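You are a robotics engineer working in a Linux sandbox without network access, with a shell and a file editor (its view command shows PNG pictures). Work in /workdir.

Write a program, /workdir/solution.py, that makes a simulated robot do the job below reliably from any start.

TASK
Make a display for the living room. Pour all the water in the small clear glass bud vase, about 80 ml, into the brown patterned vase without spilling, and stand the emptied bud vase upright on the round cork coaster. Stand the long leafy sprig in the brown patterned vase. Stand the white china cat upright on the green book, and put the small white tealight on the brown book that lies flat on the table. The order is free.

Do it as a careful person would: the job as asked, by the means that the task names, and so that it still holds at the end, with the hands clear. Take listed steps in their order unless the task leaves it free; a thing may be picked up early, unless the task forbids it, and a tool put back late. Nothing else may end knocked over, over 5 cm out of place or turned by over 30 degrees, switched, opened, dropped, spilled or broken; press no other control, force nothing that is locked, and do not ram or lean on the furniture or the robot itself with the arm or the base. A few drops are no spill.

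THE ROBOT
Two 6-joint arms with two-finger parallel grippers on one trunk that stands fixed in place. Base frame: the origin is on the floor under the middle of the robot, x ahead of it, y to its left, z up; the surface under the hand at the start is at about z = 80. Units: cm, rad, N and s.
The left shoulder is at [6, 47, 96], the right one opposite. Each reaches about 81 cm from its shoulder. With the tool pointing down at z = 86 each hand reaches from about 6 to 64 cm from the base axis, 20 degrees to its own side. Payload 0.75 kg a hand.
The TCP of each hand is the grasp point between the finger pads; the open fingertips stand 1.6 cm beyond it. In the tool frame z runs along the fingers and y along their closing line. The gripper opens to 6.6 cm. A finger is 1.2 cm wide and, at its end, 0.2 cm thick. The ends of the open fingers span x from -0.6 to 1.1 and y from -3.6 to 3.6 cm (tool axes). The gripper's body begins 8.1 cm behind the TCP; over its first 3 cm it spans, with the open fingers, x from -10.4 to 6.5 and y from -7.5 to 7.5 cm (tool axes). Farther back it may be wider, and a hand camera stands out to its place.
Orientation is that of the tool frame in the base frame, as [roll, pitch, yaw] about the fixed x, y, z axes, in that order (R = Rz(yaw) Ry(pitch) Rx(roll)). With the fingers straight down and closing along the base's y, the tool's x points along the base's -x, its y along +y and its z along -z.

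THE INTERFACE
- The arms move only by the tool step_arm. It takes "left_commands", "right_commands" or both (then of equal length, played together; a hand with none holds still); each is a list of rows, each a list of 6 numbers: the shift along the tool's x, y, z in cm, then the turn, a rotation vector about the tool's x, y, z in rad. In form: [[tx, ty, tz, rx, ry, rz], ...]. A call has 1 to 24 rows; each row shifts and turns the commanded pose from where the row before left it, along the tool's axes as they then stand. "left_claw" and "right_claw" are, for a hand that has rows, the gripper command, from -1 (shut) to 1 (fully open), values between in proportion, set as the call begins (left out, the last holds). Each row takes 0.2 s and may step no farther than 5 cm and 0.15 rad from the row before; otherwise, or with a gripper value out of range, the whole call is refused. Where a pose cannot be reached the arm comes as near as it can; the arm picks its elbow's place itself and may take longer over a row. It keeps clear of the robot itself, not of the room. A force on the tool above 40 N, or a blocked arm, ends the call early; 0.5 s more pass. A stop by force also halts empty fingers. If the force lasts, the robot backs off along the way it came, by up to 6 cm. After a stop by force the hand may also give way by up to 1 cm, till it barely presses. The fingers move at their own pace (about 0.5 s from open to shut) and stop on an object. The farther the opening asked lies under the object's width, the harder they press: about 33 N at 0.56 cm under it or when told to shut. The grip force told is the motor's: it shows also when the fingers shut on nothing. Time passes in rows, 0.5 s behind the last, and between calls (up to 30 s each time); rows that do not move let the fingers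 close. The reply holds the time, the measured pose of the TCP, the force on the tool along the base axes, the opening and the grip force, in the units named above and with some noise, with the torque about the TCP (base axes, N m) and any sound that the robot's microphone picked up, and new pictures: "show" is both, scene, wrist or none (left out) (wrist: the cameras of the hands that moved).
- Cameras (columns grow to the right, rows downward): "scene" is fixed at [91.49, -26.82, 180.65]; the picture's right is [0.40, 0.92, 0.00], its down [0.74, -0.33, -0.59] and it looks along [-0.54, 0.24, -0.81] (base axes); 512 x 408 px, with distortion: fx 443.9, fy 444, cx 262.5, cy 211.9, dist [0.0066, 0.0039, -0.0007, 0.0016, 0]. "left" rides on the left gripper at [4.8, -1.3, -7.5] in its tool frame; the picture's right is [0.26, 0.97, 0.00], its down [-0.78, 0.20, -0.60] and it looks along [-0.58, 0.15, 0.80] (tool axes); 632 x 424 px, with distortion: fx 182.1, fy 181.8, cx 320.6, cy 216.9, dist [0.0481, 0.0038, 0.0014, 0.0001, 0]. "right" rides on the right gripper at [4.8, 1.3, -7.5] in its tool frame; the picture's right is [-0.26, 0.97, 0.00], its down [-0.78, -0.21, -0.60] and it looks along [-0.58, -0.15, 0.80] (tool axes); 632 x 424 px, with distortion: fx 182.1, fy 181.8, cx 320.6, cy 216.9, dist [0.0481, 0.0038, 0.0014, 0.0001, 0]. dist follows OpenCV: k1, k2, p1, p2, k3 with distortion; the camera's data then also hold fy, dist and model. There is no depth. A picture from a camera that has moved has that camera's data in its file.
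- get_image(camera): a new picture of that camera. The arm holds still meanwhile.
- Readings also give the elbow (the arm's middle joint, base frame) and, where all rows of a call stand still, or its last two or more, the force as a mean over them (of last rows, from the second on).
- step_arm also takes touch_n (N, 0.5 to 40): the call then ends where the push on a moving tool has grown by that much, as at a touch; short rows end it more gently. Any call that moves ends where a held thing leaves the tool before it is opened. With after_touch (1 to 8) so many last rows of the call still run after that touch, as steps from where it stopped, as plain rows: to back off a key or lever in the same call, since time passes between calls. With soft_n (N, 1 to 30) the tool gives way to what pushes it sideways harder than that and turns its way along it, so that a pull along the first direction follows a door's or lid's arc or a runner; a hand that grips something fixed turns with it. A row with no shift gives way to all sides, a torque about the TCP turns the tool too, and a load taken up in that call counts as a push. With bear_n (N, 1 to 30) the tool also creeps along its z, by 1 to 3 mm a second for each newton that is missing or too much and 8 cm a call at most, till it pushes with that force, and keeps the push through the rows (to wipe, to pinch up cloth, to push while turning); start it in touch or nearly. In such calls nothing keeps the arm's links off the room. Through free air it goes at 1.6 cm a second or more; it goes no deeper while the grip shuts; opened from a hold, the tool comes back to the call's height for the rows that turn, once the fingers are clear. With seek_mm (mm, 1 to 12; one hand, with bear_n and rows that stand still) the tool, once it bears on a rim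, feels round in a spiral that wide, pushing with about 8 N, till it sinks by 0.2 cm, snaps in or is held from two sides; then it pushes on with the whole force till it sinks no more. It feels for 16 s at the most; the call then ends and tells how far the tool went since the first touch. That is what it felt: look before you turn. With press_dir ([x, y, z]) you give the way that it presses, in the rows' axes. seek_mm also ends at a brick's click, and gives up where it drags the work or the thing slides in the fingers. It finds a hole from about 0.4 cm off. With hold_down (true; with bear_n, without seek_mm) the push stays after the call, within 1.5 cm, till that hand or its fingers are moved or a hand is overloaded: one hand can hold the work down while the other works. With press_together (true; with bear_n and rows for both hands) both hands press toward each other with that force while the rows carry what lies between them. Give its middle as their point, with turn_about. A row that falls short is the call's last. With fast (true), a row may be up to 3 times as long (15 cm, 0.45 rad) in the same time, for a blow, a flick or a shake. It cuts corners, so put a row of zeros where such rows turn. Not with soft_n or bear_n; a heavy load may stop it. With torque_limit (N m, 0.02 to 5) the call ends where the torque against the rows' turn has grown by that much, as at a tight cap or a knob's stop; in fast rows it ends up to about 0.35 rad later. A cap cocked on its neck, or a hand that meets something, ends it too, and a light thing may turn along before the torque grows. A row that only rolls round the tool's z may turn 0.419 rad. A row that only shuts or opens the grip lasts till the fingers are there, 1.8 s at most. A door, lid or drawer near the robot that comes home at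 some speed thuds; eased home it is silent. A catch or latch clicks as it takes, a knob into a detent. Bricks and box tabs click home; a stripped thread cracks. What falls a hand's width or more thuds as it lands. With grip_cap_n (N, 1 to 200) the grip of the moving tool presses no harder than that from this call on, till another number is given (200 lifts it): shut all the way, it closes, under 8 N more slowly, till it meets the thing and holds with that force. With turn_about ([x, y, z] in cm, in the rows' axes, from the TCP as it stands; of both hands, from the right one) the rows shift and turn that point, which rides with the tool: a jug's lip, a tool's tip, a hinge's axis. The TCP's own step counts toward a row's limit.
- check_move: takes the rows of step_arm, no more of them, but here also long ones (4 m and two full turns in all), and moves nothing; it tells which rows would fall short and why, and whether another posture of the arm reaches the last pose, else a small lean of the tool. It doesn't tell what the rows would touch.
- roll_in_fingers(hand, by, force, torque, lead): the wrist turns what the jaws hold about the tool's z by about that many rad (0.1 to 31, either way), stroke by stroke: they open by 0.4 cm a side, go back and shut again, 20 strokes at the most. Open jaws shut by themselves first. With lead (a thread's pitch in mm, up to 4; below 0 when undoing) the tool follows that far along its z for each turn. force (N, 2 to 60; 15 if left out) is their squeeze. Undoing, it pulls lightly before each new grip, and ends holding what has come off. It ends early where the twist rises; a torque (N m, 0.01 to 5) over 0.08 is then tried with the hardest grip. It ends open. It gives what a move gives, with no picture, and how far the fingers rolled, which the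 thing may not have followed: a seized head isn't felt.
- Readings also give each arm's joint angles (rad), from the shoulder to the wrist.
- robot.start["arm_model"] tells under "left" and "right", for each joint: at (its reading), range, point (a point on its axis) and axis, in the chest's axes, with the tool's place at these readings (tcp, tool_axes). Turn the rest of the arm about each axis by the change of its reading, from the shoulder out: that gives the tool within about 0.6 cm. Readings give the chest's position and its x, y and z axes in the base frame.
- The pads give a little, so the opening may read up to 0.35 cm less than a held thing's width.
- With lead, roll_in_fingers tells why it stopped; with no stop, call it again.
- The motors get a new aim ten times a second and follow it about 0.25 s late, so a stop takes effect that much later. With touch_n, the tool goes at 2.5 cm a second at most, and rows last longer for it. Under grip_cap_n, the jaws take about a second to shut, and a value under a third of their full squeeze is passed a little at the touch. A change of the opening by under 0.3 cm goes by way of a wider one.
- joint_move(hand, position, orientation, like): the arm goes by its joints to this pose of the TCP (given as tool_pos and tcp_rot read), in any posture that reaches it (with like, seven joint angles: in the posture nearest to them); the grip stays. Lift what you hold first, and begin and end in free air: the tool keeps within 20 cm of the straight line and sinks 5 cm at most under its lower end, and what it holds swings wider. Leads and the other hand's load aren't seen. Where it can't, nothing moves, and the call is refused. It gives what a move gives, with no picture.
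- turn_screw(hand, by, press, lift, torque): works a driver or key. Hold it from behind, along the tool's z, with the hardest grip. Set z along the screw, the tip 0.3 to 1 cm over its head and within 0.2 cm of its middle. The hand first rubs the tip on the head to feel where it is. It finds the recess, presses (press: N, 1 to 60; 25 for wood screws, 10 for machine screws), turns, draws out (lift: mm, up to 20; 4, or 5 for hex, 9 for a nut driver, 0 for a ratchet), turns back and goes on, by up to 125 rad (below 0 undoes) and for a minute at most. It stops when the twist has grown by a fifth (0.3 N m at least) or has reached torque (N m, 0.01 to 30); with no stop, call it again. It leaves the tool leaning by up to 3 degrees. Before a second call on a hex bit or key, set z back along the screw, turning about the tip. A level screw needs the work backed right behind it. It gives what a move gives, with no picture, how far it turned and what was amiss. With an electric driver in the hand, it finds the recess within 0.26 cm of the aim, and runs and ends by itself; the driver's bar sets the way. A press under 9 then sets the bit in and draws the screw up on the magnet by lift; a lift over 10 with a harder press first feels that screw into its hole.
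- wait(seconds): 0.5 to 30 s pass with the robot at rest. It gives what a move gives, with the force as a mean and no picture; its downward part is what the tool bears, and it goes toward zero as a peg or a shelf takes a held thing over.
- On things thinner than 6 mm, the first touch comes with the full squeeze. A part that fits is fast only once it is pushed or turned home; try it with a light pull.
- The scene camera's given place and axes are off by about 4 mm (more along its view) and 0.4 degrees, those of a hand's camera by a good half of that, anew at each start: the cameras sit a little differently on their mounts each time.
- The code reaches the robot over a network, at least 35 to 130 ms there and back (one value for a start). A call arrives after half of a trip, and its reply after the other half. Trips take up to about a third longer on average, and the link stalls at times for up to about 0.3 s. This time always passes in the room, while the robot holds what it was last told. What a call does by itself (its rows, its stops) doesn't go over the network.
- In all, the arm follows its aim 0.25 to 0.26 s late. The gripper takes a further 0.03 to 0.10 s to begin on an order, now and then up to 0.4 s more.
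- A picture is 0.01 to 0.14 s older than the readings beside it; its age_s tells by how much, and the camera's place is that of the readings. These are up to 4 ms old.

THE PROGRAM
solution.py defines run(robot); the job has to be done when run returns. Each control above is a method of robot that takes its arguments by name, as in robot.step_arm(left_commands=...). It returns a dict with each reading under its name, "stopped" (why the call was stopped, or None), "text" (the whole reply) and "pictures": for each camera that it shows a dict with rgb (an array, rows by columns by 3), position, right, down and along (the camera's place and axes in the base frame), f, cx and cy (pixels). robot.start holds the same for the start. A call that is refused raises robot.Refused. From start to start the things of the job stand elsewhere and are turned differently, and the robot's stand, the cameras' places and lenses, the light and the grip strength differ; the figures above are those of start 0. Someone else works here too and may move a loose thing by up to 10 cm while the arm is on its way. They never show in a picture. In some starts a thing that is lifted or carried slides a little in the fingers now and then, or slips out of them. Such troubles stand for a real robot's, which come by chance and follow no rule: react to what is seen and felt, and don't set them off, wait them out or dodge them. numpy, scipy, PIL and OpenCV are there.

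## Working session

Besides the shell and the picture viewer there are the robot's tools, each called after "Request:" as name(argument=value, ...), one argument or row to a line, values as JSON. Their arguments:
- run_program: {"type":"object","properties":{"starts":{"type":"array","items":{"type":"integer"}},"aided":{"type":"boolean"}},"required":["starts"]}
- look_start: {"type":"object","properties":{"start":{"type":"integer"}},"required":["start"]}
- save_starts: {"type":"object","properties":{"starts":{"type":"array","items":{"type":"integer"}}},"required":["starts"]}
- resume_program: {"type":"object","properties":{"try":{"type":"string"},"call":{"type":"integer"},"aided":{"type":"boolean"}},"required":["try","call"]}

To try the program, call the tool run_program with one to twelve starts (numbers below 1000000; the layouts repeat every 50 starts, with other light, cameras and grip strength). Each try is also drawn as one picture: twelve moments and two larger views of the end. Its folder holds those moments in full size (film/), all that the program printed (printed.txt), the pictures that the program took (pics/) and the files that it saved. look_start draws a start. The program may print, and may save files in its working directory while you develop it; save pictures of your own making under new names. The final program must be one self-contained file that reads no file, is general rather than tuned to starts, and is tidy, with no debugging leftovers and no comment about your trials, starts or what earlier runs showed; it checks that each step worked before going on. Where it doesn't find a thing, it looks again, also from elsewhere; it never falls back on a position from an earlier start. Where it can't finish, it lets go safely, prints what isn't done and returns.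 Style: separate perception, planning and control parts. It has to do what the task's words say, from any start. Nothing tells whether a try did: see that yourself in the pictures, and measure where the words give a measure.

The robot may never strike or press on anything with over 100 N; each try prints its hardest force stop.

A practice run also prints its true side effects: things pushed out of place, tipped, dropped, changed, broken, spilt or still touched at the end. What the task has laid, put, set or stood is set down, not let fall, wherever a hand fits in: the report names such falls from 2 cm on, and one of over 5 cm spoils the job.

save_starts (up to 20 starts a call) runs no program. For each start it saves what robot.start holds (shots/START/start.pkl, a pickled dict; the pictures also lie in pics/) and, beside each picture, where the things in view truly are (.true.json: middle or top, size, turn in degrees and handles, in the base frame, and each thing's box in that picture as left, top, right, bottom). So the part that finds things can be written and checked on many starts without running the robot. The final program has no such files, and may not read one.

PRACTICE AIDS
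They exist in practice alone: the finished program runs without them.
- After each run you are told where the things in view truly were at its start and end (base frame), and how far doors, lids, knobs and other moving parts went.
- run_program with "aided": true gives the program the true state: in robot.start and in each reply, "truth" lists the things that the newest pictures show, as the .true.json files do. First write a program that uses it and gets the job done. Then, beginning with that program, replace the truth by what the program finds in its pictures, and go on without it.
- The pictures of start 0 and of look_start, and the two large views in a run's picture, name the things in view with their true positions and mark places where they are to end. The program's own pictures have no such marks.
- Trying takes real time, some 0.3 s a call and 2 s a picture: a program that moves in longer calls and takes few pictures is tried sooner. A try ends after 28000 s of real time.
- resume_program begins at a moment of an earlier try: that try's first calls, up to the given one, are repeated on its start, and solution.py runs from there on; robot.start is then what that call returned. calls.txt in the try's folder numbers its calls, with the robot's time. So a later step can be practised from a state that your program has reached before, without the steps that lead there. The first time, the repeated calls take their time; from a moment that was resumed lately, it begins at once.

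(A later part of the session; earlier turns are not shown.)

```bash
cd /workdir && ls -la . src dev && wc -l src/*.py dev/*.py && cat src/a_geometry.py src/a_things.py
```

```text
.:
total 104
drwxr-xr-x 11 agent agent  4096 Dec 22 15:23 .
drwxr-xr-x 22 root  root   4096 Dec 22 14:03 ..
drwxr-xr-x  2 agent agent  4096 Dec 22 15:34 __pycache__
drwxr-xr-x  2 agent agent  4096 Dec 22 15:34 dev
drwxr-xr-x  2 agent agent  4096 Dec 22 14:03 pics
drwxr-xr-x 11 agent agent  4096 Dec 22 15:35 runs
drwxr-xr-x 40 agent agent  4096 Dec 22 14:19 shots
-rw-r--r--  1 agent agent 53927 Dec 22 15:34 solution.py
drwxr-xr-x  2 agent agent  4096 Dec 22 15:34 src
drwxr-xr-x  2 agent agent  4096 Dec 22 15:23 src_old1
drwxr-xr-x  3 agent agent  4096 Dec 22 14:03 start0
-rw-r--r--  1 agent agent   562 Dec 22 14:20 tools_truth.py
drwxr-xr-x  2 agent agent  4096 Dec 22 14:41 view

dev:
total 16012
drwxr-xr-x  2 agent agent    4096 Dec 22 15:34 .
drwxr-xr-x 11 agent agent    4096 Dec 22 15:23 ..
-rw-r--r--  1 agent agent    4661 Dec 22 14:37 ba.py
-rw-r--r--  1 agent agent    1442 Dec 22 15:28 base_dev.py
-rw-r--r--  1 agent agent    1083 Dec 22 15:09 c1.py
-rw-r--r--  1 agent agent    1236 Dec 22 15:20 c10.py
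-rw-r--r--  1 agent agent    1651 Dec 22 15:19 c2.py
-rw-r--r--  1 agent agent    3789 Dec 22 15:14 c3.py
-rw-r--r--  1 agent agent    3557 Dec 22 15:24 c4.py
-rw-r--r--  1 agent agent    1676 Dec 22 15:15 c5.py
-rw-r--r--  1 agent agent     800 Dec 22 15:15 c6.py
-rw-r--r--  1 agent agent    1541 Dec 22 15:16 c7.py
-rw-r--r--  1 agent agent     910 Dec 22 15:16 c8.py
-rw-r--r--  1 agent agent    1520 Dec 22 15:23 c9.py
-rw-r--r--  1 agent agent     471 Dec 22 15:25 cal5_3.pkl
-rw-r--r--  1 agent agent     471 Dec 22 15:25 cal5_9.pkl
-rw-r--r--  1 agent agent    1389 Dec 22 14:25 camlib.py
-rw-r--r--  1 agent agent     797 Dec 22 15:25 cat1.py
-rw-r--r--  1 agent agent    2069 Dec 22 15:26 cat2.py
-rw-r--r--  1 agent agent 7410946 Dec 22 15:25 catdata.pkl
-rw-r--r--  1 agent agent    2086 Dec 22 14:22 exp1.py
-rw-r--r--  1 agent agent    1955 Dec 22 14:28 exp2.py
-rw-r--r--  1 agent agent    2102 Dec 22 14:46 exp3.py
-rw-r--r--  1 agent agent    9261 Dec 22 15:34 exp4.py
-rw-r--r--  1 agent agent    1791 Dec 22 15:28 f1.py
-rw-r--r--  1 agent agent    1641 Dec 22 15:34 fake.py
-rw-r--r--  1 agent agent    2227 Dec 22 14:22 kin.py
-rw-r--r--  1 agent agent     276 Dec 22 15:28 lib.py
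-rwxr-xr-x  1 agent agent     107 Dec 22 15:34 mk.sh
-rw-r--r--  1 agent agent     799 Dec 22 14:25 mos.py
-rw-r--r--  1 agent agent   21578 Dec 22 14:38 pts0.pkl
-rw-r--r--  1 agent agent   22274 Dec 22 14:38 pts2.pkl
-rw-r--r--  1 agent agent   21722 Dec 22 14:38 pts3.pkl
-rw-r--r--  1 agent agent   20762 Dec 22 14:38 pts5.pkl
-rw-r--r--  1 agent agent     471 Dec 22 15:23 ref0.pkl
-rw-r--r--  1 agent agent     471 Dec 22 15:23 ref2.pkl
-rw-r--r--  1 agent agent     471 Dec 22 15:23 ref3.pkl
-rw-r--r--  1 agent agent     471 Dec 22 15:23 ref5.pkl
-rw-r--r--  1 agent agent     471 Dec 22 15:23 ref9.pkl
-rw-r--r--  1 agent agent    4487 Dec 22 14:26 reg.py
-rw-r--r--  1 agent agent   44847 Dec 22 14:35 reg0.pkl
-rw-r--r--  1 agent agent   44847 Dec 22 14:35 reg2.pkl
-rw-r--r--  1 agent agent   44847 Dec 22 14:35 reg3.pkl
-rw-r--r--  1 agent agent   44847 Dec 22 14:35 reg5.pkl
-rw-r--r--  1 agent agent   64918 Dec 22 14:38 regb0.pkl
-rw-r--r--  1 agent agent   64918 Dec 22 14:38 regb2.pkl
-rw-r--r--  1 agent agent   64918 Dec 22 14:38 regb3.pkl
-rw-r--r--  1 agent agent   64918 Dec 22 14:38 regb5.pkl
-rw-r--r--  1 agent agent   38408 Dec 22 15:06 sol_exp3.py
-rw-r--r--  1 agent agent     974 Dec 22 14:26 t1.py
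-rw-r--r--  1 agent agent     912 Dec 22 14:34 t2.py
-rw-r--r--  1 agent agent     549 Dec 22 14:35 t3.py
-rw-r--r--  1 agent agent    2312 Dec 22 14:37 t4.py
-rw-r--r--  1 agent agent    2158 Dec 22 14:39 t5.py
-rw-r--r--  1 agent agent    2523 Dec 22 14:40 t6.py
-rw-r--r--  1 agent agent    1024 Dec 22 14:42 t7.py
-rw-r--r--  1 agent agent    1632 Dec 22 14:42 t8.py
-rw-r--r--  1 agent agent     388 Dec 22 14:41 th0.pkl
-rw-r--r--  1 agent agent     388 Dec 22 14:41 th2.pkl
-rw-r--r--  1 agent agent     388 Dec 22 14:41 th3.pkl
-rw-r--r--  1 agent agent     388 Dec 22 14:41 th5.pkl
-rw-r--r--  1 agent agent  909228 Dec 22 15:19 trb0.pkl
-rw-r--r--  1 agent agent  898489 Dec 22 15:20 trb2.pkl
-rw-r--r--  1 agent agent 1133333 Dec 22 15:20 trb3.pkl
-rw-r--r--  1 agent agent  788939 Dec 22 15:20 trb5.pkl
-rw-r--r--  1 agent agent  351675 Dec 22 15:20 trb9.pkl
-rw-r--r--  1 agent agent  908075 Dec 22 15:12 trk0.pkl
-rw-r--r--  1 agent agent  897299 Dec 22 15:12 trk2.pkl
-rw-r--r--  1 agent agent 1132128 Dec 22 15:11 trk3.pkl
-rw-r--r--  1 agent agent  787883 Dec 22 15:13 trk5.pkl
-rw-r--r--  1 agent agent  350877 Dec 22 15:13 trk9.pkl
-rw-r--r--  1 agent agent     376 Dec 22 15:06 v1.py
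-rw-r--r--  1 agent agent    1133 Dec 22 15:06 v2.py
-rw-r--r--  1 agent agent    1105 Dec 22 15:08 v3.py
-rw-r--r--  1 agent agent     856 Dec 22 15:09 v4.py

src:
total 64
drwxr-xr-x  2 agent agent  4096 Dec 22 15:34 .
drwxr-xr-x 11 agent agent  4096 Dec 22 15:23 ..
-rw-r--r--  1 agent agent  5544 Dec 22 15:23 a_geometry.py
-rw-r--r--  1 agent agent  4328 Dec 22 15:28 a_things.py
-rw-r--r--  1 agent agent 14943 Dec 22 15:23 b_camera.py
-rw-r--r--  1 agent agent  8966 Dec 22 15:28 d_planning.py
-rw-r--r--  1 agent agent  3095 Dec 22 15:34 d_plans.py
-rw-r--r--  1 agent agent  6348 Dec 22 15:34 e_control.py
   152 src/a_geometry.py
   104 src/a_things.py
   274 src/b_camera.py
   185 src/d_planning.py
    62 src/d_plans.py
   144 src/e_control.py
    74 dev/ba.py
    35 dev/base_dev.py
    21 dev/c1.py
    17 dev/c10.py
    27 dev/c2.py
    56 dev/c3.py
    68 dev/c4.py
    29 dev/c5.py
     9 dev/c6.py
    19 dev/c7.py
    13 dev/c8.py
    25 dev/c9.py
    23 dev/camlib.py
    15 dev/cat1.py
    31 dev/cat2.py
    33 dev/exp1.py
    37 dev/exp2.py
    31 dev/exp3.py
   125 dev/exp4.py
    28 dev/f1.py
    28 dev/fake.py
    46 dev/kin.py
     6 dev/lib.py
    14 dev/mos.py
    81 dev/reg.py
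   786 dev/sol_exp3.py
    15 dev/t1.py
    17 dev/t2.py
     7 dev/t3.py
    29 dev/t4.py
    33 dev/t5.py
    39 dev/t6.py
    17 dev/t7.py
    24 dev/t8.py
     7 dev/v1.py
    20 dev/v2.py
    27 dev/v3.py
    18 dev/v4.py
  2851 total
import copy
from dataclasses import dataclass, replace

import cv2
import numpy as np
from scipy.spatial.transform import Rotation

# =====================================================================================
# Geometry and kinematics (cm and rad, in the base frame unless said otherwise)
# =====================================================================================

SIDES = ("right", "left")
OTHER = {"right": "left", "left": "right"}
INWARD = {"right": 1.0, "left": -1.0}
UP = np.array([0.0, 0.0, 1.0])
TABLE = 80.0
UPPER_ARM = np.array([5.955, 0.0, 30.0])
FOREARM = 30.0
HAND = 20.0
JOINT_LOW = np.array([-3.0, -1.75, 0.1, -2.95, -1.75, -2.95])
JOINT_HIGH = np.array([3.0, 1.18, 3.0, 2.95, 2.12, 2.95])
FULL_OPENING = 6.6


class Trouble(Exception):
    """A step of the job cannot be carried out."""


def unit(v):
    v = np.asarray(v, float)
    return v / np.maximum(np.linalg.norm(v, axis=-1, keepdims=True), 1e-12)


def norm(v):
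    return np.linalg.norm(v, axis=-1)


def at_height(xy, z):
    return np.array([xy[0], xy[1], z], float)


def heading(angle):
    return np.stack([np.cos(angle), np.sin(angle), np.zeros_like(angle)], -1)


def bearing(v):
    return np.arctan2(v[..., 1], v[..., 0])


def combinations(*values):
    """Every combination of some lists of numbers, as one flat array for each list."""
    return [grid.ravel() for grid in np.meshgrid(*values, indexing="ij")]


def turn(axis, angle):
    """Rotation matrices about a coordinate axis (0, 1 or 2) for any array of angles."""
    angle = np.asarray(angle, float)
    m = np.zeros(angle.shape + (3, 3))
    i, j = (axis + 1) % 3, (axis + 2) % 3
    m[..., axis, axis] = 1
    m[..., i, i] = m[..., j, j] = np.cos(angle)
    m[..., j, i] = np.sin(angle)
    m[..., i, j] = -m[..., j, i]
    return m


def from_rotvec(v):
    return Rotation.from_rotvec(v).as_matrix()


def to_rotvec(m):
    return Rotation.from_matrix(m).as_rotvec()


def swing(a, b):
    """The least rotation that takes the direction `a` to `b`."""
    axis = np.cross(a, b)
    return from_rotvec(unit(axis) * np.arctan2(norm(axis), np.dot(a, b)))


def tool_axes(yaw, pitch, roll=0.0):
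    """The tool heading along `yaw`, dipped by `pitch` below the level, rolled about its fingers."""
    return turn(2, yaw) @ turn(1, np.pi / 2 + np.asarray(pitch)) @ turn(2, roll)


class Chain:
    """The kinematics of one arm in terms of its joint readings.

    `errors` holds the six offsets of the readings, then the shift and the tilt of the shoulder.
    """

    def __init__(self, side, errors=np.zeros(11)):
        self.side = side
        self.offsets = errors[:6]
        self.shoulder = np.array([6.0, -47.0 * INWARD[side], 96.0]) + errors[6:9]
        self.tilt = from_rotvec([errors[9], errors[10], 0.0])

    def outward(self, point):
        """The heading from the shoulder to a point."""
        return bearing(np.asarray(point)[..., :2] - self.shoulder[:2])

    def frames(self, q):
        """Elbow and wrist points, and the axes of the forearm, the wrist link and the tool."""
        q = q + self.offsets
        waist = self.tilt @ turn(2, q[..., 0])
        elbow = self.shoulder + waist @ turn(1, q[..., 1]) @ UPPER_ARM
        forearm = waist @ turn(1, q[..., 1] + q[..., 2]) @ turn(2, q[..., 3])
        link = forearm @ turn(1, q[..., 4])
        return elbow, elbow + FOREARM * forearm[..., 2], forearm, link, link @ turn(2, q[..., 5])

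    def forward(self, q):
        """Position and axes of the TCP for joint readings (any leading shape)."""
        _, wrist, _, _, axes = self.frames(q)
        return wrist + HAND * axes[..., 2], axes

    def inverse(self, position, axes, near=np.zeros(6)):
        """Elbow-up joint readings for TCP poses (any leading shape); NaN where out of reach.

        Of the two wrist postures the one nearer to `near` is taken.
        """
        w = (position - HAND * axes[..., 2] - self.shoulder) @ self.tilt
        span, upper = np.maximum(norm(w), 1.0), norm(UPPER_ARM)
        waist = bearing(w)
        lean = np.arctan2(norm(w[..., :2]), w[..., 2])
        lift = lean - np.arccos(np.clip((upper**2 + span**2 - FOREARM**2) / (2 * upper * span), -1, 1))
        fore = lean + np.arccos(np.clip((FOREARM**2 + span**2 - upper**2) / (2 * FOREARM * span), -1, 1))
        lift = lift - np.arctan2(UPPER_ARM[0], UPPER_ARM[2])
        m = np.swapaxes(self.tilt @ turn(2, waist) @ turn(1, fore), -1, -2) @ axes
        options, costs = [], []
        for sign in (1.0, -1.0):
            bend = sign * np.arccos(np.clip(m[..., 2, 2], -1, 1))
            twist = np.arctan2(sign * m[..., 1, 2], sign * m[..., 0, 2])
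            rest = np.swapaxes(turn(2, twist) @ turn(1, bend), -1, -2) @ m
            q = np.stack([waist, lift, fore - lift, twist, bend, bearing(rest[..., 0])], -1) - self.offsets
            valid = np.all((q >= JOINT_LOW) & (q <= JOINT_HIGH), -1) & (span < upper + FOREARM - 0.3)
            options.append(np.where(valid[..., None], q, np.nan))
            costs.append(np.where(valid, np.abs(twist - near[..., 3]), np.inf))
        return np.where((costs[0] <= costs[1])[..., None], options[0], options[1])


NOMINAL = {side: Chain(side) for side in SIDES}


def from_reading(side, angles):
    """The six joint angles, signed alike for both arms, from the robot's list of seven."""
    s = INWARD[side]
    return np.delete(np.array(angles, float), 2) * [s, 1, 1, s, 1, s]


def to_reading(side, q):
    s = INWARD[side]
    return np.insert(q * [s, 1, 1, s, 1, s], 2, 0.0).tolist()


# =====================================================================================
# The things of the job: their shapes, each in its own axes with the origin under its middle
# =====================================================================================

def beads(*limbs):
    """Balls (x, y, z, radius) strung along limbs, each given by its two end balls and a count."""
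    return np.concatenate([np.linspace(first, last, count) for first, last, count in limbs])


def mirrored(balls):
    return np.concatenate([balls, balls * [-1, 1, 1, 1]])


# Round things: (height, radius) from the foot upward.
BUD = np.array([[0, 3.0], [0.5, 3.35], [2.5, 3.4], [4, 3.15], [5, 2.75], [6, 2.2], [7, 1.55], [8, 1.0],
                [9, 0.82], [13, 0.78], [14, 0.95], [15, 1.15]])
VASE = np.array([[0, 3.0], [2, 3.8], [4, 4.3], [6, 4.6], [8, 4.8], [10, 4.9], [12, 4.8], [14, 4.45],
                 [16, 3.9], [18, 3.2], [19, 2.6]])
TEALIGHT = np.array([[0, 1.9], [1.7, 1.9]])
COASTER = np.array([[0, 5.0], [0.6, 5.0]])
ROUND = {"bud vase": BUD, "vase": VASE, "tealight": TEALIGHT, "coaster": COASTER}
VASE_MOUTH = 2.25
VASE_DEPTH = 18.1
BOOK = np.array([21.0, 15.0, 2.4])
BOOKS = ("green book", "brown book")

CAT_HEAD = np.array([0.7, -0.25, 8.45])
CAT = np.concatenate([
    mirrored(beads(([0.45, 0.6, 5.3, 1.9], [1.1, 0.6, 3.9, 1.9], 2),
                   ([1.5, -0.55, 4.85, 0.9], [3.45, -1.2, 0.7, 0.7], 7),
                   ([1.9, 2.0, 2.9, 0.7], [2.8, 1.95, 0.55, 0.55], 4))),
    mirrored(beads(([0.2, 0, 0, 1.85], [0.2, 0, 0, 1.85], 1),
                   ([1.5, 0.25, 0.65, 0.8], [2.15, 0.3, 1.6, 0.3], 3))) + np.r_[CAT_HEAD, 0],
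    beads(([0.05, -1.55, -0.35, 0.65], [0.1, -2.05, -0.65, 0.33], 2)) + np.r_[CAT_HEAD, 0]])

# The sprig's origin is the cut end of its stem; z runs toward its tip and x across its leaves.
STEM_RADIUS = 0.25
BARE_STEM = 19.5
SPRIG_LENGTH = 36.0
LEAVES = np.array([[19.5, 0.3], [21.0, 2.4], [24.5, 3.6], [28.0, 3.1], [33.0, 2.0], [36.0, 1.2]])


@dataclass(frozen=True)
class Pose:
    """Where a thing or a tool is: its origin, and its axes as the columns of a matrix."""

    position: np.ndarray
    axes: np.ndarray

    def __mul__(self, other):
        """`other`, which is given in these axes. Either may hold many poses."""
        return Pose(self.position + (self.axes @ other.position[..., None])[..., 0], self.axes @ other.axes)

    def __getitem__(self, index):
        return Pose(self.position[index], self.axes[index])

    def __iter__(self):
        return iter((self.position, self.axes))

    def inverse(self):
        back = np.swapaxes(self.axes, -1, -2)
        return Pose(-(back @ self.position[..., None])[..., 0], back)

    def place(self, points):
        return self.position[..., None, :] + np.asarray(points, float) @ np.swapaxes(self.axes, -1, -2)

    def shifted(self, shift):
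        return Pose(self.position + shift, self.axes)

    def backed(self, distance):
        return Pose(self.position - distance * self.axes[..., 2], self.axes)


def standing(position, yaw=0.0):
    yaw = np.asarray(yaw, float)
    return Pose(np.broadcast_to(position, yaw.shape + (3,)).astype(float), turn(2, yaw))


def rings(profile, count=10):
    """Points round a profile of (height, radius)."""
    around = heading(np.linspace(0, 2 * np.pi, count, endpoint=False))
    return (profile[:, None, 1:] * around + profile[:, None, :1] * UP).reshape(-1, 3)


def box_points(box, spacing=np.inf):
    """Points on the surface of a box; its corners if no spacing is given."""
    ticks = [np.linspace(low, high, 2 + int((high - low) / spacing)) for low, high in box]
    points = np.stack(combinations(*ticks), -1)
    return points[np.any((points == points.min(0)) | (points == points.max(0)), 1)]


def surface(name):
    """Points on the outside of a thing, in its own axes."""
    if name in ROUND:
        return rings(ROUND[name])
    if name in BOOKS:
        return box_points(BOOK[:, None] * [[-0.5, 0.5], [-0.5, 0.5], [0, 1]])
    if name == "cat":
        balls = CAT[::2]
        return (balls[:, None, :3] + balls[:, None, 3:] * np.r_[np.eye(3), -np.eye(3)]).reshape(-1, 3)
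    stem = np.linspace(0, BARE_STEM, 10)[:, None] * UP
    return np.concatenate([stem] + [np.c_[k * LEAVES[:, 1], 0 * LEAVES[:, 0], LEAVES[:, 0]] for k in (-1, 0, 1)])
```

```bash
cd /workdir && cat src/b_camera.py
```

```text
# =====================================================================================
# Perception: pictures and calibration
# =====================================================================================

# Cross-sections of one finger in tool axes: z, the least and greatest x, and the thickness.
FINGER = np.array([[1.6, -0.1, 0.9, 0.2], [0.0, -0.6, 1.3, 0.8], [-4.0, -1.9, 2.25, 2.1],
                   [-4.8, -2.2, 2.95, 2.6], [-6.0, -2.5, 2.95, 2.8], [-7.0, -2.5, 2.3, 2.8]])


class View:
    """A picture with its camera: `source` is "scene" or the side of the hand that carries it."""

    def __init__(self, source, picture, readings):
        self.source = source
        self.rgb = picture["rgb"]
        self.size = np.array(self.rgb.shape[1::-1])
        self.matrix = np.array([[picture["f"], 0, picture["cx"]],
                                [0, picture.get("fy", picture["f"]), picture["cy"]], [0, 0, 1.0]])
        self.dist = np.array(picture.get("dist", np.zeros(5)), float)
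        u, _, vt = np.linalg.svd(np.array([picture["right"], picture["down"], picture["along"]], float).T)
        self.position, self.axes = np.array(picture["position"], float), u @ vt
        self.told = self.position, self.axes
        self.joints = {s: from_reading(s, readings[s + "_joint angles"]) for s in SIDES}
        self.openings = {s: readings[s + "_opening"] for s in SIDES}
        if source != "scene":
            self.tool = NOMINAL[source].forward(self.joints[source])
        self.free = np.ones(self.rgb.shape[:2], np.uint8)

    def depth(self, points):
        return (np.asarray(points, float) - self.position) @ self.axes[:, 2]

    def project(self, points):
        local = (np.asarray(points, float) - self.position) @ self.axes
        z = np.maximum(local[..., 2], 1e-3)
        x, y = np.clip(local[..., 0] / z, -4, 4), np.clip(local[..., 1] / z, -4, 4)
        k1, k2, p1, p2, k3 = self.dist
        r2 = x * x + y * y
        gain = 1 + r2 * (k1 + r2 * (k2 + r2 * k3))
        u = x * gain + 2 * p1 * x * y + p2 * (r2 + 2 * x * x)
        v = y * gain + p1 * (r2 + 2 * y * y) + 2 * p2 * x * y
        pixels = np.stack([u, v], -1) * np.diag(self.matrix)[:2] + self.matrix[:2, 2]
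        return np.where(local[..., 2:] > 1e-3, pixels, -1e4)

    def rays(self, pixels):
        pixels = np.asarray(pixels, float)
        flat = cv2.undistortPointsIter(pixels.reshape(-1, 1, 2), self.matrix, self.dist, None, None,
                                       (cv2.TERM_CRITERIA_COUNT, 20, 0)).reshape(-1, 2)
        return unit(np.c_[flat, np.ones(len(flat))] @ self.axes.T).reshape(pixels.shape[:-1] + (3,))

    def on_level(self, pixels, z):
        rays = self.rays(pixels)
        return self.position + rays * (z - self.position[2]) / np.minimum(rays[..., 2:], -1e-6)

    def pixel_size(self, points):
        """How many cm a pixel spans at these points, across the line of sight."""
        distance = norm(np.asarray(points, float) - self.position)
        return np.sqrt(distance * np.maximum(self.depth(points), 1e-3)) / self.matrix[0, 0]

    def blot(self, mask, corners, margin=3):
        """Clear the picture of a convex body in `mask`."""
        corners = corners[self.depth(corners) > 0.05]
        if len(corners) >= 3:
            hull = cv2.convexHull(np.rint(self.project(corners)).astype(np.int32))
            cv2.fillConvexPoly(mask, hull, 0)
            cv2.polylines(mask, [hull], True, 0, 2 * margin)

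    def mask_robot(self, chains):
        """Mark the pixels that the robot's own arms and fingers cover."""
        self.free = np.ones(self.rgb.shape[:2], np.uint8)
        for side, chain in chains.items():
            position, axes = chain.forward(self.joints[side])
            for piece in finger_pieces(self.openings[side]):
                self.blot(self.free, position + piece @ axes.T)
            if side != self.source:
                for piece in arm_pieces(chain, self.joints[side]):
                    self.blot(self.free, piece)


def sample(image, pixels, smooth=True):
    """The image's values at any array of pixel positions; zero outside of it."""
    flat = np.asarray(pixels, np.float32).reshape(-1, 2)
    padded = np.concatenate([flat, np.zeros((-len(flat) % 512, 2), np.float32)]).reshape(-1, 512, 2)
    values = cv2.remap(image, padded, None, cv2.INTER_LINEAR if smooth else cv2.INTER_NEAREST)
    return values.reshape((-1,) + image.shape[2:])[:len(flat)].reshape(np.shape(pixels)[:-1] + image.shape[2:])


def blur(image, sigma):
    return cv2.GaussianBlur(image, (0, 0), sigma)


def masked_blur(image, mask, sigma):
    weight = blur(mask, sigma) + 1e-4
    if image.ndim == 3:
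        return blur(image * mask[..., None], sigma) / weight[..., None]
    return blur(image * mask, sigma) / weight


def level_grid(x_range, y_range, step, z):
    x, y = np.meshgrid(np.arange(*x_range, step), np.arange(*y_range, step), indexing="ij")
    return np.stack([x, y, np.full_like(x, z)], -1)


class Calibration:
    """The errors of the joint readings and of the camera mounts, found by bundle adjustment.

    Parameters: shift and turn of the scene camera; then for each arm the errors of its chain
    and the shift and turn of its camera in tool axes.
    """

    ARM_SPREAD = np.r_[0.02, 0.007, 0.007, [0.05] * 3, [0.15] * 3, [0.005] * 2, [0.2] * 3, [0.003] * 3]
    SPREAD = np.r_[[0.6] * 3, [0.008] * 3, ARM_SPREAD, ARM_SPREAD]
    OWN = {"scene": slice(0, 6), "right": slice(6, 23), "left": slice(23, 40)}

    def __init__(self):
        self.values = np.zeros(len(self.SPREAD))

    @property
    def chains(self):
        return {side: Chain(side, self.values[self.OWN[side]]) for side in SIDES}

    def camera_pose(self, view, values):
        position, axes = view.told
        own = values[self.OWN[view.source]]
        if view.source == "scene":
            return position + own[:3], from_rotvec(own[3:]) @ axes
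        tcp, tool = Chain(view.source, own).forward(view.joints[view.source])
        read_tcp, read_tool = view.tool
        return (tcp + tool @ (read_tool.T @ (position - read_tcp) + own[11:14]),
                tool @ from_rotvec(own[14:]) @ read_tool.T @ axes)

    def correct(self, view):
        view.position, view.axes = self.camera_pose(view, self.values)
        view.mask_robot(self.chains)
        return view

    def fit(self, views):
        """Refine the parameters on pictures of the table; tell whether they now agree."""
        for step, search, tolerance in ((0.4, 16, 3.0), (0.2, 6, 1.0)):
            for view in views:
                self.correct(view)
            points, bare, sightings = track_texture(views, step, search)
            if len(points) < 30:
                return False
            agreeing = self.adjust(views, points, bare, *sightings, tolerance)
        for view in views:
            self.correct(view)
        sources = np.array([view.source for view in views])[sightings[0]]
        self.stats = [(len(agreeing[sources == s]), agreeing[sources == s].mean()) for s in ("scene",) + SIDES]
        return all(agreeing[sources == s].sum() >= 60 and agreeing[sources == s].mean() > 0.55 for s in SIDES)

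    def pose_jacobian(self, views):
        poses = [self.camera_pose(view, self.values) for view in views]
        jacobian = np.zeros((len(views), 6, len(self.values)))
        for n, (view, (position, axes)) in enumerate(zip(views, poses)):
            for k in range(len(self.values))[self.OWN[view.source]]:
                moved, turned = self.camera_pose(view, self.values + 1e-5 * np.eye(len(self.values))[k])
                jacobian[n, :, k] = np.r_[moved - position, to_rotvec(turned @ axes.T)] / 1e-5
        return np.array([p for p, _ in poses]), np.array([a for _, a in poses]), jacobian

    def adjust(self, views, points, bare, view_of, point_of, rays, whiten, tolerance, rounds=14):
        """Robust Gauss-Newton over the parameters and the tracked points; `bare` ones lie on the table."""
        count = len(self.values)
        for k in range(rounds):
            positions, axes, pose_jacobian = self.pose_jacobian(views)
            ray = np.einsum("nab,nb->na", axes[view_of], rays)
            slope = ray[:, :2] / ray[:, 2:]
            reach = ray * ((points[point_of, 2] - positions[view_of, 2]) / ray[:, 2])[:, None]
            error = np.einsum("nab,nb->na", whiten, (positions[view_of] + reach - points[point_of])[:, :2])
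            motion = np.concatenate([np.tile(np.eye(3), (len(ray), 1, 1)), np.cross(reach[:, None], np.eye(3))], 2)
            by_value = whiten @ (motion[:, :2] - slope[..., None] * motion[:, 2:]) @ pose_jacobian[view_of]
            by_point = whiten @ np.concatenate([np.tile(-np.eye(2), (len(ray), 1, 1)), slope[..., None]], 2)
            scale = tolerance * max(1.5, 10 * 0.7**k)
            weight = (1 + (error**2).sum(1) / scale**2) ** (-1.0 if k < rounds // 2 else -2.0)

            weighted = by_point.transpose(0, 2, 1) * weight[:, None, None]
            point_hessian = np.tile(0.05 * np.eye(3), (len(points), 1, 1))
            point_gradient, coupling = np.zeros((len(points), 3)), np.zeros((len(points), 3, count))
            np.add.at(point_hessian, point_of, weighted @ by_point)
            np.add.at(point_gradient, point_of, np.einsum("nab,nb->na", weighted, error))
            np.add.at(coupling, point_of, weighted @ by_value)
            height = points[:, 2] - TABLE
            band = tolerance * max(0.1, 0.6 * 0.75**k)
            pull = 0.02 + bare * 0.5 / band**2 / (1 + (height / np.where(height > 0, band, 3 * band))**2)**2
            point_hessian[:, 2, 2] += pull
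            point_gradient[:, 2] += pull * height

            solved = np.linalg.solve(point_hessian, np.concatenate([coupling, point_gradient[..., None]], 2))
            flat = (by_value * weight[:, None, None]).reshape(-1, count).T
            reduced = coupling.reshape(-1, count).T @ solved.reshape(-1, count + 1)
            hessian = flat @ by_value.reshape(-1, count) - reduced[:, :-1] + np.diag(self.SPREAD**-2.0)
            gradient = flat @ error.ravel() - reduced[:, -1] + self.values / self.SPREAD**2
            change = -np.linalg.solve(hessian, gradient)
            self.values = self.values + change
            points = points - solved[..., -1] - solved[..., :-1] @ change
        self.points = points; self.bare = bare
        return weight > 0.3


def table_texture(view, grid):
    """A picture laid onto the table: its fine detail, the cm that a pixel spans (inf: not seen), and where it is bare."""
    pixels = view.project(grid)
    slant = norm(grid - view.position) / abs(view.position[2] - TABLE)
    footprint = view.pixel_size(grid) * slant
    seen = (sample(view.free, pixels, False) * (footprint < 0.7) * (slant < 3)).astype(np.float32)
    image = sample(np.log(view.rgb.astype(np.float32) + 12), pixels)
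    detail = masked_blur(image, seen, 1.0) - masked_blur(image, seen, 4.0)
    grey = detail.mean(-1, keepdims=True)
    hue = blur(image - image.mean(-1, keepdims=True), 1.0)
    usual = np.median(hue[seen > 0], 0) if seen.any() else 0
    bare = (norm(hue - usual) < 0.13) & (np.abs(grey[..., 0]) < 0.12)
    return (grey + 1.5 * (detail - grey)) * seen[..., None], np.where(seen > 0, footprint, np.inf), bare


def track_texture(views, step, search, half=9):
    """Match patches of the table between views.

    Gives the patches' places and, for each sighting, the view, the patch, the ray in camera
    axes and a matrix that weighs an error by how sharply the patch shows it.
    """
    grid = level_grid((22, 95), (-66, 60), step, TABLE)
    textures, footprints, bareness = zip(*(table_texture(view, grid) for view in views))
    kernel = np.ones((2 * half + 5,) * 2, np.uint8)
    footprints = np.array([np.where(cv2.erode(np.isfinite(f).astype(np.uint8), kernel, borderValue=0), f, np.inf)
                           for f in footprints])
    sharpest = footprints.argmin(0)
    tensor = np.zeros(grid.shape[:2] + (3,), np.float32)
    for k, texture in enumerate(textures):
        gx, gy = np.gradient(texture, axis=(0, 1))
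        products = np.stack([(gx * gx).sum(-1), (gx * gy).sum(-1), (gy * gy).sum(-1)], -1)
        tensor[sharpest == k] = cv2.blur(products, (2 * half + 1,) * 2)[sharpest == k]
    a, b, c = np.moveaxis(tensor, -1, 0)
    cornerness = ((a + c) / 2 - np.hypot((a - c) / 2, b)) * (np.isfinite(footprints).sum(0) >= 3)
    padded = [cv2.copyMakeBorder(t, *[search] * 4, cv2.BORDER_CONSTANT) for t in textures]

    points, bare, sightings, cell = [], [], [], int(2.8 / step)
    for top, left in np.ndindex(grid.shape[0] // cell, grid.shape[1] // cell):
        block = cornerness[top * cell:(top + 1) * cell, left * cell:(left + 1) * cell]
        if block.max() <= 0:
            continue
        i, j = np.add(np.unravel_index(block.argmax(), block.shape), (top * cell, left * cell))
        patch = textures[sharpest[i, j]][i - half:i + half + 1, j - half:j + half + 1]
        found = [(sharpest[i, j], np.zeros(2), 0.98)]
        for k in np.flatnonzero(np.isfinite(footprints[:, i, j])):
            if k != sharpest[i, j]:
                window = padded[k][i - half:i + half + 2 * search + 1, j - half:j + half + 2 * search + 1]
                shift, likeness = best_match(window, patch)
                if likeness > 0.65:
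                    found.append((k, shift * step, likeness))
        if len(found) < 3:
            continue
        strength, directions = np.linalg.eigh(np.array([[a[i, j], b[i, j]], [b[i, j], c[i, j]]]) / (a + c)[i, j])
        whiten = (directions * np.sqrt(np.abs(np.where(strength < 0.12, 0.1 * strength, strength)))).T
        for k, shift, likeness in found:
            noise = 0.03 + 0.1 * footprints[k, i, j] + 0.15 * (1 - likeness)
            ray = (grid[i, j] + np.r_[shift, 0] - views[k].position) @ views[k].axes
            sightings.append((k, len(points), ray, whiten / noise))
        points.append(grid[i, j])
        bare.append(bareness[sharpest[i, j]][i - half:i + half + 1, j - half:j + half + 1].mean() > 0.98)
    return np.array(points), np.array(bare), [np.array(column) for column in zip(*sightings)]


def best_match(window, patch):
    """Where a patch fits best, from the window's middle and to a fraction of a pixel, and how well."""
    score = cv2.matchTemplate(window, patch, cv2.TM_CCOEFF_NORMED)
    _, peak, _, (j, i) = cv2.minMaxLoc(score)
    if not (0 < i < score.shape[0] - 1 and 0 < j < score.shape[1] - 1):
        return np.zeros(2), 0.0
    s = score[i - 1:i + 2, j - 1:j + 2]
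    cross = (s[2, 2] + s[0, 0] - s[2, 0] - s[0, 2]) / 4
    curvature = [[2 * peak - s[2, 1] - s[0, 1] + 1e-3, -cross], [-cross, 2 * peak - s[1, 2] - s[1, 0] + 1e-3]]
    fraction = np.linalg.lstsq(curvature, [(s[2, 1] - s[0, 1]) / 2, (s[1, 2] - s[1, 0]) / 2], rcond=None)[0]
    return np.array([i, j]) - np.array(score.shape) // 2 + np.clip(fraction, -1, 1), peak
```

```bash
cd /workdir && cat src/d_planning.py src/d_plans.py
```

```text
# =====================================================================================
# Planning: the robot's shape, clearance and paths
# =====================================================================================

# Boxes (x, y and z ranges): in tool axes from the TCP, and in link or forearm axes from the wrist.
HAND_BOXES = [((-3.4, 3.2), (-7.5, 7.5), (-10.6, -7.6)), ((3.0, 6.5), (-2.6, 2.6), (-10.6, -7.0)),
              ((-11.3, -3.0), (-2.4, 2.4), (-14.0, -9.0)), ((-3.2, 3.2), (-3.2, 3.2), (-13.5, -10.6))]
LINK_BOXES = [((-3.6, 2.2), (-3.0, 3.0), (-1.5, 7.0))]
FOREARM_BOXES = [((-2.6, 2.6), (-3.3, 3.3), (-13.0, 1.5)), ((-2.6, 2.6), (-2.6, 2.6), (-32.0, -13.0))]
UPPER_ARM_BOX = ((-3.5, 3.5), (-4.5, 4.5), (-8.0, 33.0))
HAND_POINTS = np.concatenate([box_points(box, 2.4) for box in HAND_BOXES])
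LINK_POINTS = np.concatenate([box_points(box, 3.0) for box in LINK_BOXES])
FOREARM_POINTS = np.concatenate([box_points(box, 3.5) for box in FOREARM_BOXES])


def finger_section(z, opening, sign):
    low, high, thickness = (np.interp(-z, -FINGER[:, 0], FINGER[:, k]) for k in (1, 2, 3))
    return np.array([[x, sign * (opening / 2 + y), z] for x in (low, high) for y in (0.0, thickness)])


def finger_pieces(opening):
    """Both fingers as convex pieces, each given by its corners in tool axes."""
    return [np.concatenate([finger_section(a, opening, sign), finger_section(b, opening, sign)])
            for sign in (-1, 1) for a, b in zip(FINGER[:-1, 0], FINGER[1:, 0])]


def finger_points(opening):
    return np.concatenate([finger_section(z, opening, sign) for sign in (-1, 1) for z in np.linspace(1.6, -7, 8)])


def arm_pieces(chain, q, spacing=np.inf):
    """The arm and the gripper's body as boxes, each given by points in the base frame."""
    elbow, wrist, forearm, link, tool = chain.frames(q)
    upper = turn(2, q[0]) @ turn(1, q[1] + 0.1)
    groups = ((HAND_BOXES, wrist + HAND * tool[:, 2], tool), (LINK_BOXES, wrist, link),
              (FOREARM_BOXES, wrist, forearm), ([UPPER_ARM_BOX], chain.shoulder, upper))
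    return [origin + box_points(box, spacing) @ axes.T for boxes, origin, axes in groups for box in boxes]


class Column:
    """An upright round obstacle, given by its foot and its radius at a list of heights."""

    def __init__(self, foot, profile):
        self.foot, self.profile = np.array(foot, np.float32), np.array(profile, float)

    def distance(self, points):
        heights, radii = self.profile.T
        x, y, z = np.moveaxis(points - self.foot, -1, 0)
        beside, above = np.sqrt(x * x + y * y) - np.interp(z, heights, radii), z - heights[-1]
        return np.where((beside > 0) & (above > 0), np.sqrt(beside**2 + above**2), np.maximum(beside, above))


class Block:
    """An obstacle shaped like a box, given in the axes of a pose."""

    def __init__(self, pose, box):
        self.half_size = np.ptp(box, axis=1).astype(np.float32) / 2
        self.middle, self.axes = pose.place(np.mean(box, 1))[0].astype(np.float32), pose.axes.astype(np.float32)

    def distance(self, points):
        x, y, z = np.moveaxis(np.abs((points - self.middle) @ self.axes) - self.half_size, -1, 0)
        return np.maximum(np.maximum(x, y), z)


def block(*box):
    return Block(standing(np.zeros(3)), box)


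def obstacle(name, pose):
    """The room that a thing takes up."""
    if name in ROUND and pose.axes[2, 2] > 0.98:
        return Column(pose.position, ROUND[name])
    points = surface(name)
    return Block(pose, np.c_[points.min(0), points.max(0)])


class Space:
    """What one arm has to keep clear of, with the opening of its fingers and what they hold.

    The fingers and the load may come right down to the `obstacles` named in `touchable`.
    """

    def __init__(self, chain, obstacles, opening, load=(), touchable=()):
        self.chain, self.obstacles, self.touchable = chain, obstacles, touchable
        self.tips = np.concatenate([finger_points(opening), np.reshape(load, (-1, 3))])

    def clearance(self, q):
        """The least distance to any obstacle for each row of joint angles; -inf if out of reach."""
        q = np.reshape(q, (-1, 6))
        least = np.full(len(q), -np.inf)
        valid = np.flatnonzero(np.isfinite(q).all(1))
        for first in range(0, len(valid), 100):
            rows = valid[first:first + 100]
            _, wrist, forearm, link, tool = self.chain.frames(q[rows])
            tcp = wrist + HAND * tool[..., 2]
            parts = ((self.tips, tcp, tool), (HAND_POINTS, tcp, tool), (LINK_POINTS, wrist, link),
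                     (FOREARM_POINTS, wrist, forearm))
            points = np.concatenate([Pose(origin, axes).place(local) for local, origin, axes in parts], 1)
            points = points.astype(np.float32)
            least[rows] = np.min([shape.distance(points[:, len(self.tips) * (name in self.touchable):]).min(1)
                                  for name, shape in self.obstacles.items()], 0)
        return least

    def rate(self, tools, enough=2.0):
        """Joint angles for tool poses, and a cost: 0 is easy and well clear, inf cannot be done."""
        q = self.chain.inverse(*tools)
        clearance = self.clearance(q)
        margin = np.minimum(q - JOINT_LOW, JOINT_HIGH - q).min(-1)
        cost = (np.maximum(0, enough - clearance)**2 + 0.15 * np.abs(q[:, 3]) + 0.03 * np.abs(q[:, 5])
                + 3 * np.maximum(0, 0.25 - margin) + 3 * np.maximum(0, 0.55 - q[:, 2]))
        return q, np.where(clearance > 0.4, cost, np.inf)


def travel(chain, a, b):
    """A measure in cm of how far the hand goes between joint angles."""
    change = np.abs(np.asarray(b) - a)
    return np.maximum(norm(chain.forward(b)[0] - chain.forward(a)[0]), (change * [30, 30, 30, 12, 16, 10]).max(-1))


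def joint_line(chain, a, b, spacing=1.5):
    return np.linspace(a, b, 2 + int(travel(chain, a, b) / spacing))


def tool_line(chain, q, goal, spacing=0.5):
    """Joint angles along a straight line of the TCP, or None if the arm cannot follow it smoothly."""
    position, axes = chain.forward(q)
    shift, rotation = goal.position - position, to_rotvec(goal.axes @ axes.T)
    share = np.linspace(0, 1, 2 + int(max(norm(shift), 15 * norm(rotation)) / spacing))[1:, None]
    return tool_path(chain, q, Pose(position + share * shift, from_rotvec(share * rotation) @ axes))


def tool_path(chain, q, tools):
    """Joint angles from `q` on through a dense list of poses, or None if the arm cannot follow them smoothly."""
    path = [q]
    for position, axes in zip(*tools):
        path.append(chain.inverse(position, axes, path[-1]))
        if not np.abs(path[-1] - path[-2]).max() < 0.3:
            return None


def plan_transit(space, start, goal, upright=None, wanted=2.5, needed=0.5):
    """A joint path with the best clearance that a search over one or two way points finds.

    `upright` is a direction in tool axes that has to stay close to the vertical on the way.
    """
    chain, rng = space.chain, np.random.default_rng(0)
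    ends = space.clearance([start, goal])

    def rate(points, floor):
        path = np.concatenate([joint_line(chain, a, b) for a, b in zip(points[:-1], points[1:])])
        gone = np.r_[0, np.cumsum(travel(chain, path[:-1], path[1:]))]
        cost = 0.004 * gone[-1]
        if upright is not None:
            cost += 8 * max(0.0, np.arccos(min(1.0, (chain.forward(path)[1] @ upright)[:, 2].min())) - 0.15)
        if -cost <= floor:
            return -np.inf, -np.inf, path
        due = np.minimum(wanted, np.minimum(ends[0] + 0.3 * gone, ends[1] + 0.3 * (gone[-1] - gone)))
        for stride in (5, 1):
            found = space.clearance(path[::stride])
            score = min(0.0, (found - due[::stride]).min()) - cost
            if score <= floor:
                return -np.inf, -np.inf, path
        return score, (found - np.minimum(due - 0.2, needed)).min(), path

    def way_point(share, spread):
        q = start + share * (goal - start)
        position, axes = chain.forward(q)
        if upright is not None:
            axes = swing(axes @ upright, UP) @ axes
        shifted = position + spread * (rng.normal(size=3) * [7, 7, 6] + 12 * UP - 6 * heading(q[0]))
        return chain.inverse(shifted, turn(2, chain.outward(shifted) - chain.outward(position)) @ axes, q)

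    best = rate([start, goal], -np.inf)
    enough = -0.2 - 0.007 * travel(chain, start, goal)
    for attempt in range(500):
        if best[0] > enough or (attempt > 120 and best[1] >= 0 and best[0] > enough - 0.006 * attempt):
            break
        shares = [rng.uniform(0, 1)] if attempt % 2 else [rng.uniform(0, 0.3), rng.uniform(0.7, 1)]
        vias = [way_point(share, rng.uniform(0.02, 0.4 + min(1.0, attempt / 60))) for share in shares]
        if np.isfinite(vias).all():
            best = max(best, rate([start, *vias, goal], best[0]), key=lambda rated: rated[0])
    return best[2] if best[1] >= 0 else None


# =====================================================================================
# Planning: grasps, places and the pour
# =====================================================================================

PAD = np.array([0.37, 0.0, 0.4])


def degrees(*arguments):
    return np.radians(np.arange(*arguments))


def pinch(point, axes, pad=PAD):
    """Tool poses that bring a spot between the pads to a point."""
    return Pose(point - axes @ pad, axes)


def cat_grasps(chain, cat):
    """From above on the head, with the jaws between the snout and the ears."""
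    closing, lean, tip = combinations(np.radians([45, 135, 225, 315]), degrees(-50, 51, 10), degrees(-20, 21, 10))
    axes = cat.axes @ turn(2, closing - np.pi / 2) @ turn(0, tip) @ turn(1, np.pi - lean)
    cost = 0.6 * lean**2 + 4 * tip**2 + 0.3 * (np.sin(2 * closing) > 0)
    return pinch(cat.place(CAT_HEAD)[0], axes, PAD * [1, 0, 0]), cost


def tealight_grasps(chain, tealight):
    yaw, pitch, roll = combinations(degrees(-90, 91, 10), degrees(35, 91, 5), [0, np.pi])
    axes = tool_axes(chain.outward(tealight.position) + yaw, pitch, roll)
    return pinch(tealight.position + 0.95 * UP, axes, [0.37, 0, 0.9]), np.pi / 2 - pitch + 0.3 * np.abs(yaw)


def bud_grasps(chain, bud):
    yaw, pitch = combinations(degrees(-70, 71, 10), degrees(15, 51, 5))
    axes = tool_axes(chain.outward(bud.position) + yaw, pitch)
    return pinch(bud.position + 10.2 * UP, axes, PAD * [1, 0, 0]), 1.5 * np.abs(pitch - 0.4) + 0.3 * np.abs(yaw)


def stem_grasps(sprig, distances, leans):
    """With the fingertips on the table beside the stem, at these distances from its end."""
    along, lean, tip, flip = combinations(distances, leans, degrees(-30, 31, 5), [0, np.pi])
    axes = turn(2, bearing(-sprig.axes[:, 2])) @ turn(0, tip) @ turn(1, np.pi - lean) @ turn(2, flip)
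    corners = np.concatenate([finger_section(1.6, 2 * STEM_RADIUS, sign) for sign in (-1, 1)])
    tools = pinch(sprig.position + along[:, None] * sprig.axes[:, 2], axes, [0.37, 0, 1.5])
    return tools.shifted((TABLE - tools.place(corners)[..., 2].min(1))[:, None] * UP), 10 * tip**2 + lean**2, along


def pour_path(vase, held, tool_heading, way):
    """Tool poses that tip the bud vase over the vase's mouth, and the tilt at each.

    The bud vase turns about the level line along `tool_heading`, to one side or the other.
    """
    tilt = degrees(0, 143, 2)
    keys = np.array([[0, 11, 1.5], [30, 7, 2.6], [55, 2.6, 2.4], [72, 1.0, 1.2], [90, 0.8, 0.8], [142, 0.2, 0.7]])
    short, above = (np.interp(tilt, np.radians(keys[:, 0]), keys[:, k]) for k in (1, 2))
    axis = way * heading(np.array(tool_heading))
    toward = np.cross(axis, UP)
    upright = swing(held.axes[:, 2], UP)
    axes = from_rotvec(tilt[:, None] * axis) @ turn(2, tool_heading - bearing(upright[:, 2])) @ upright
    spout = vase.position + (VASE[-1, 0] + above[:, None]) * UP - short[:, None] * toward
    lip = spout - BUD[-1, 1] * (np.cos(tilt)[:, None] * toward - np.sin(tilt)[:, None] * UP)
    return pinch(lip, axes, held.place(BUD[-1, 0] * UP)[0]), tilt
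```

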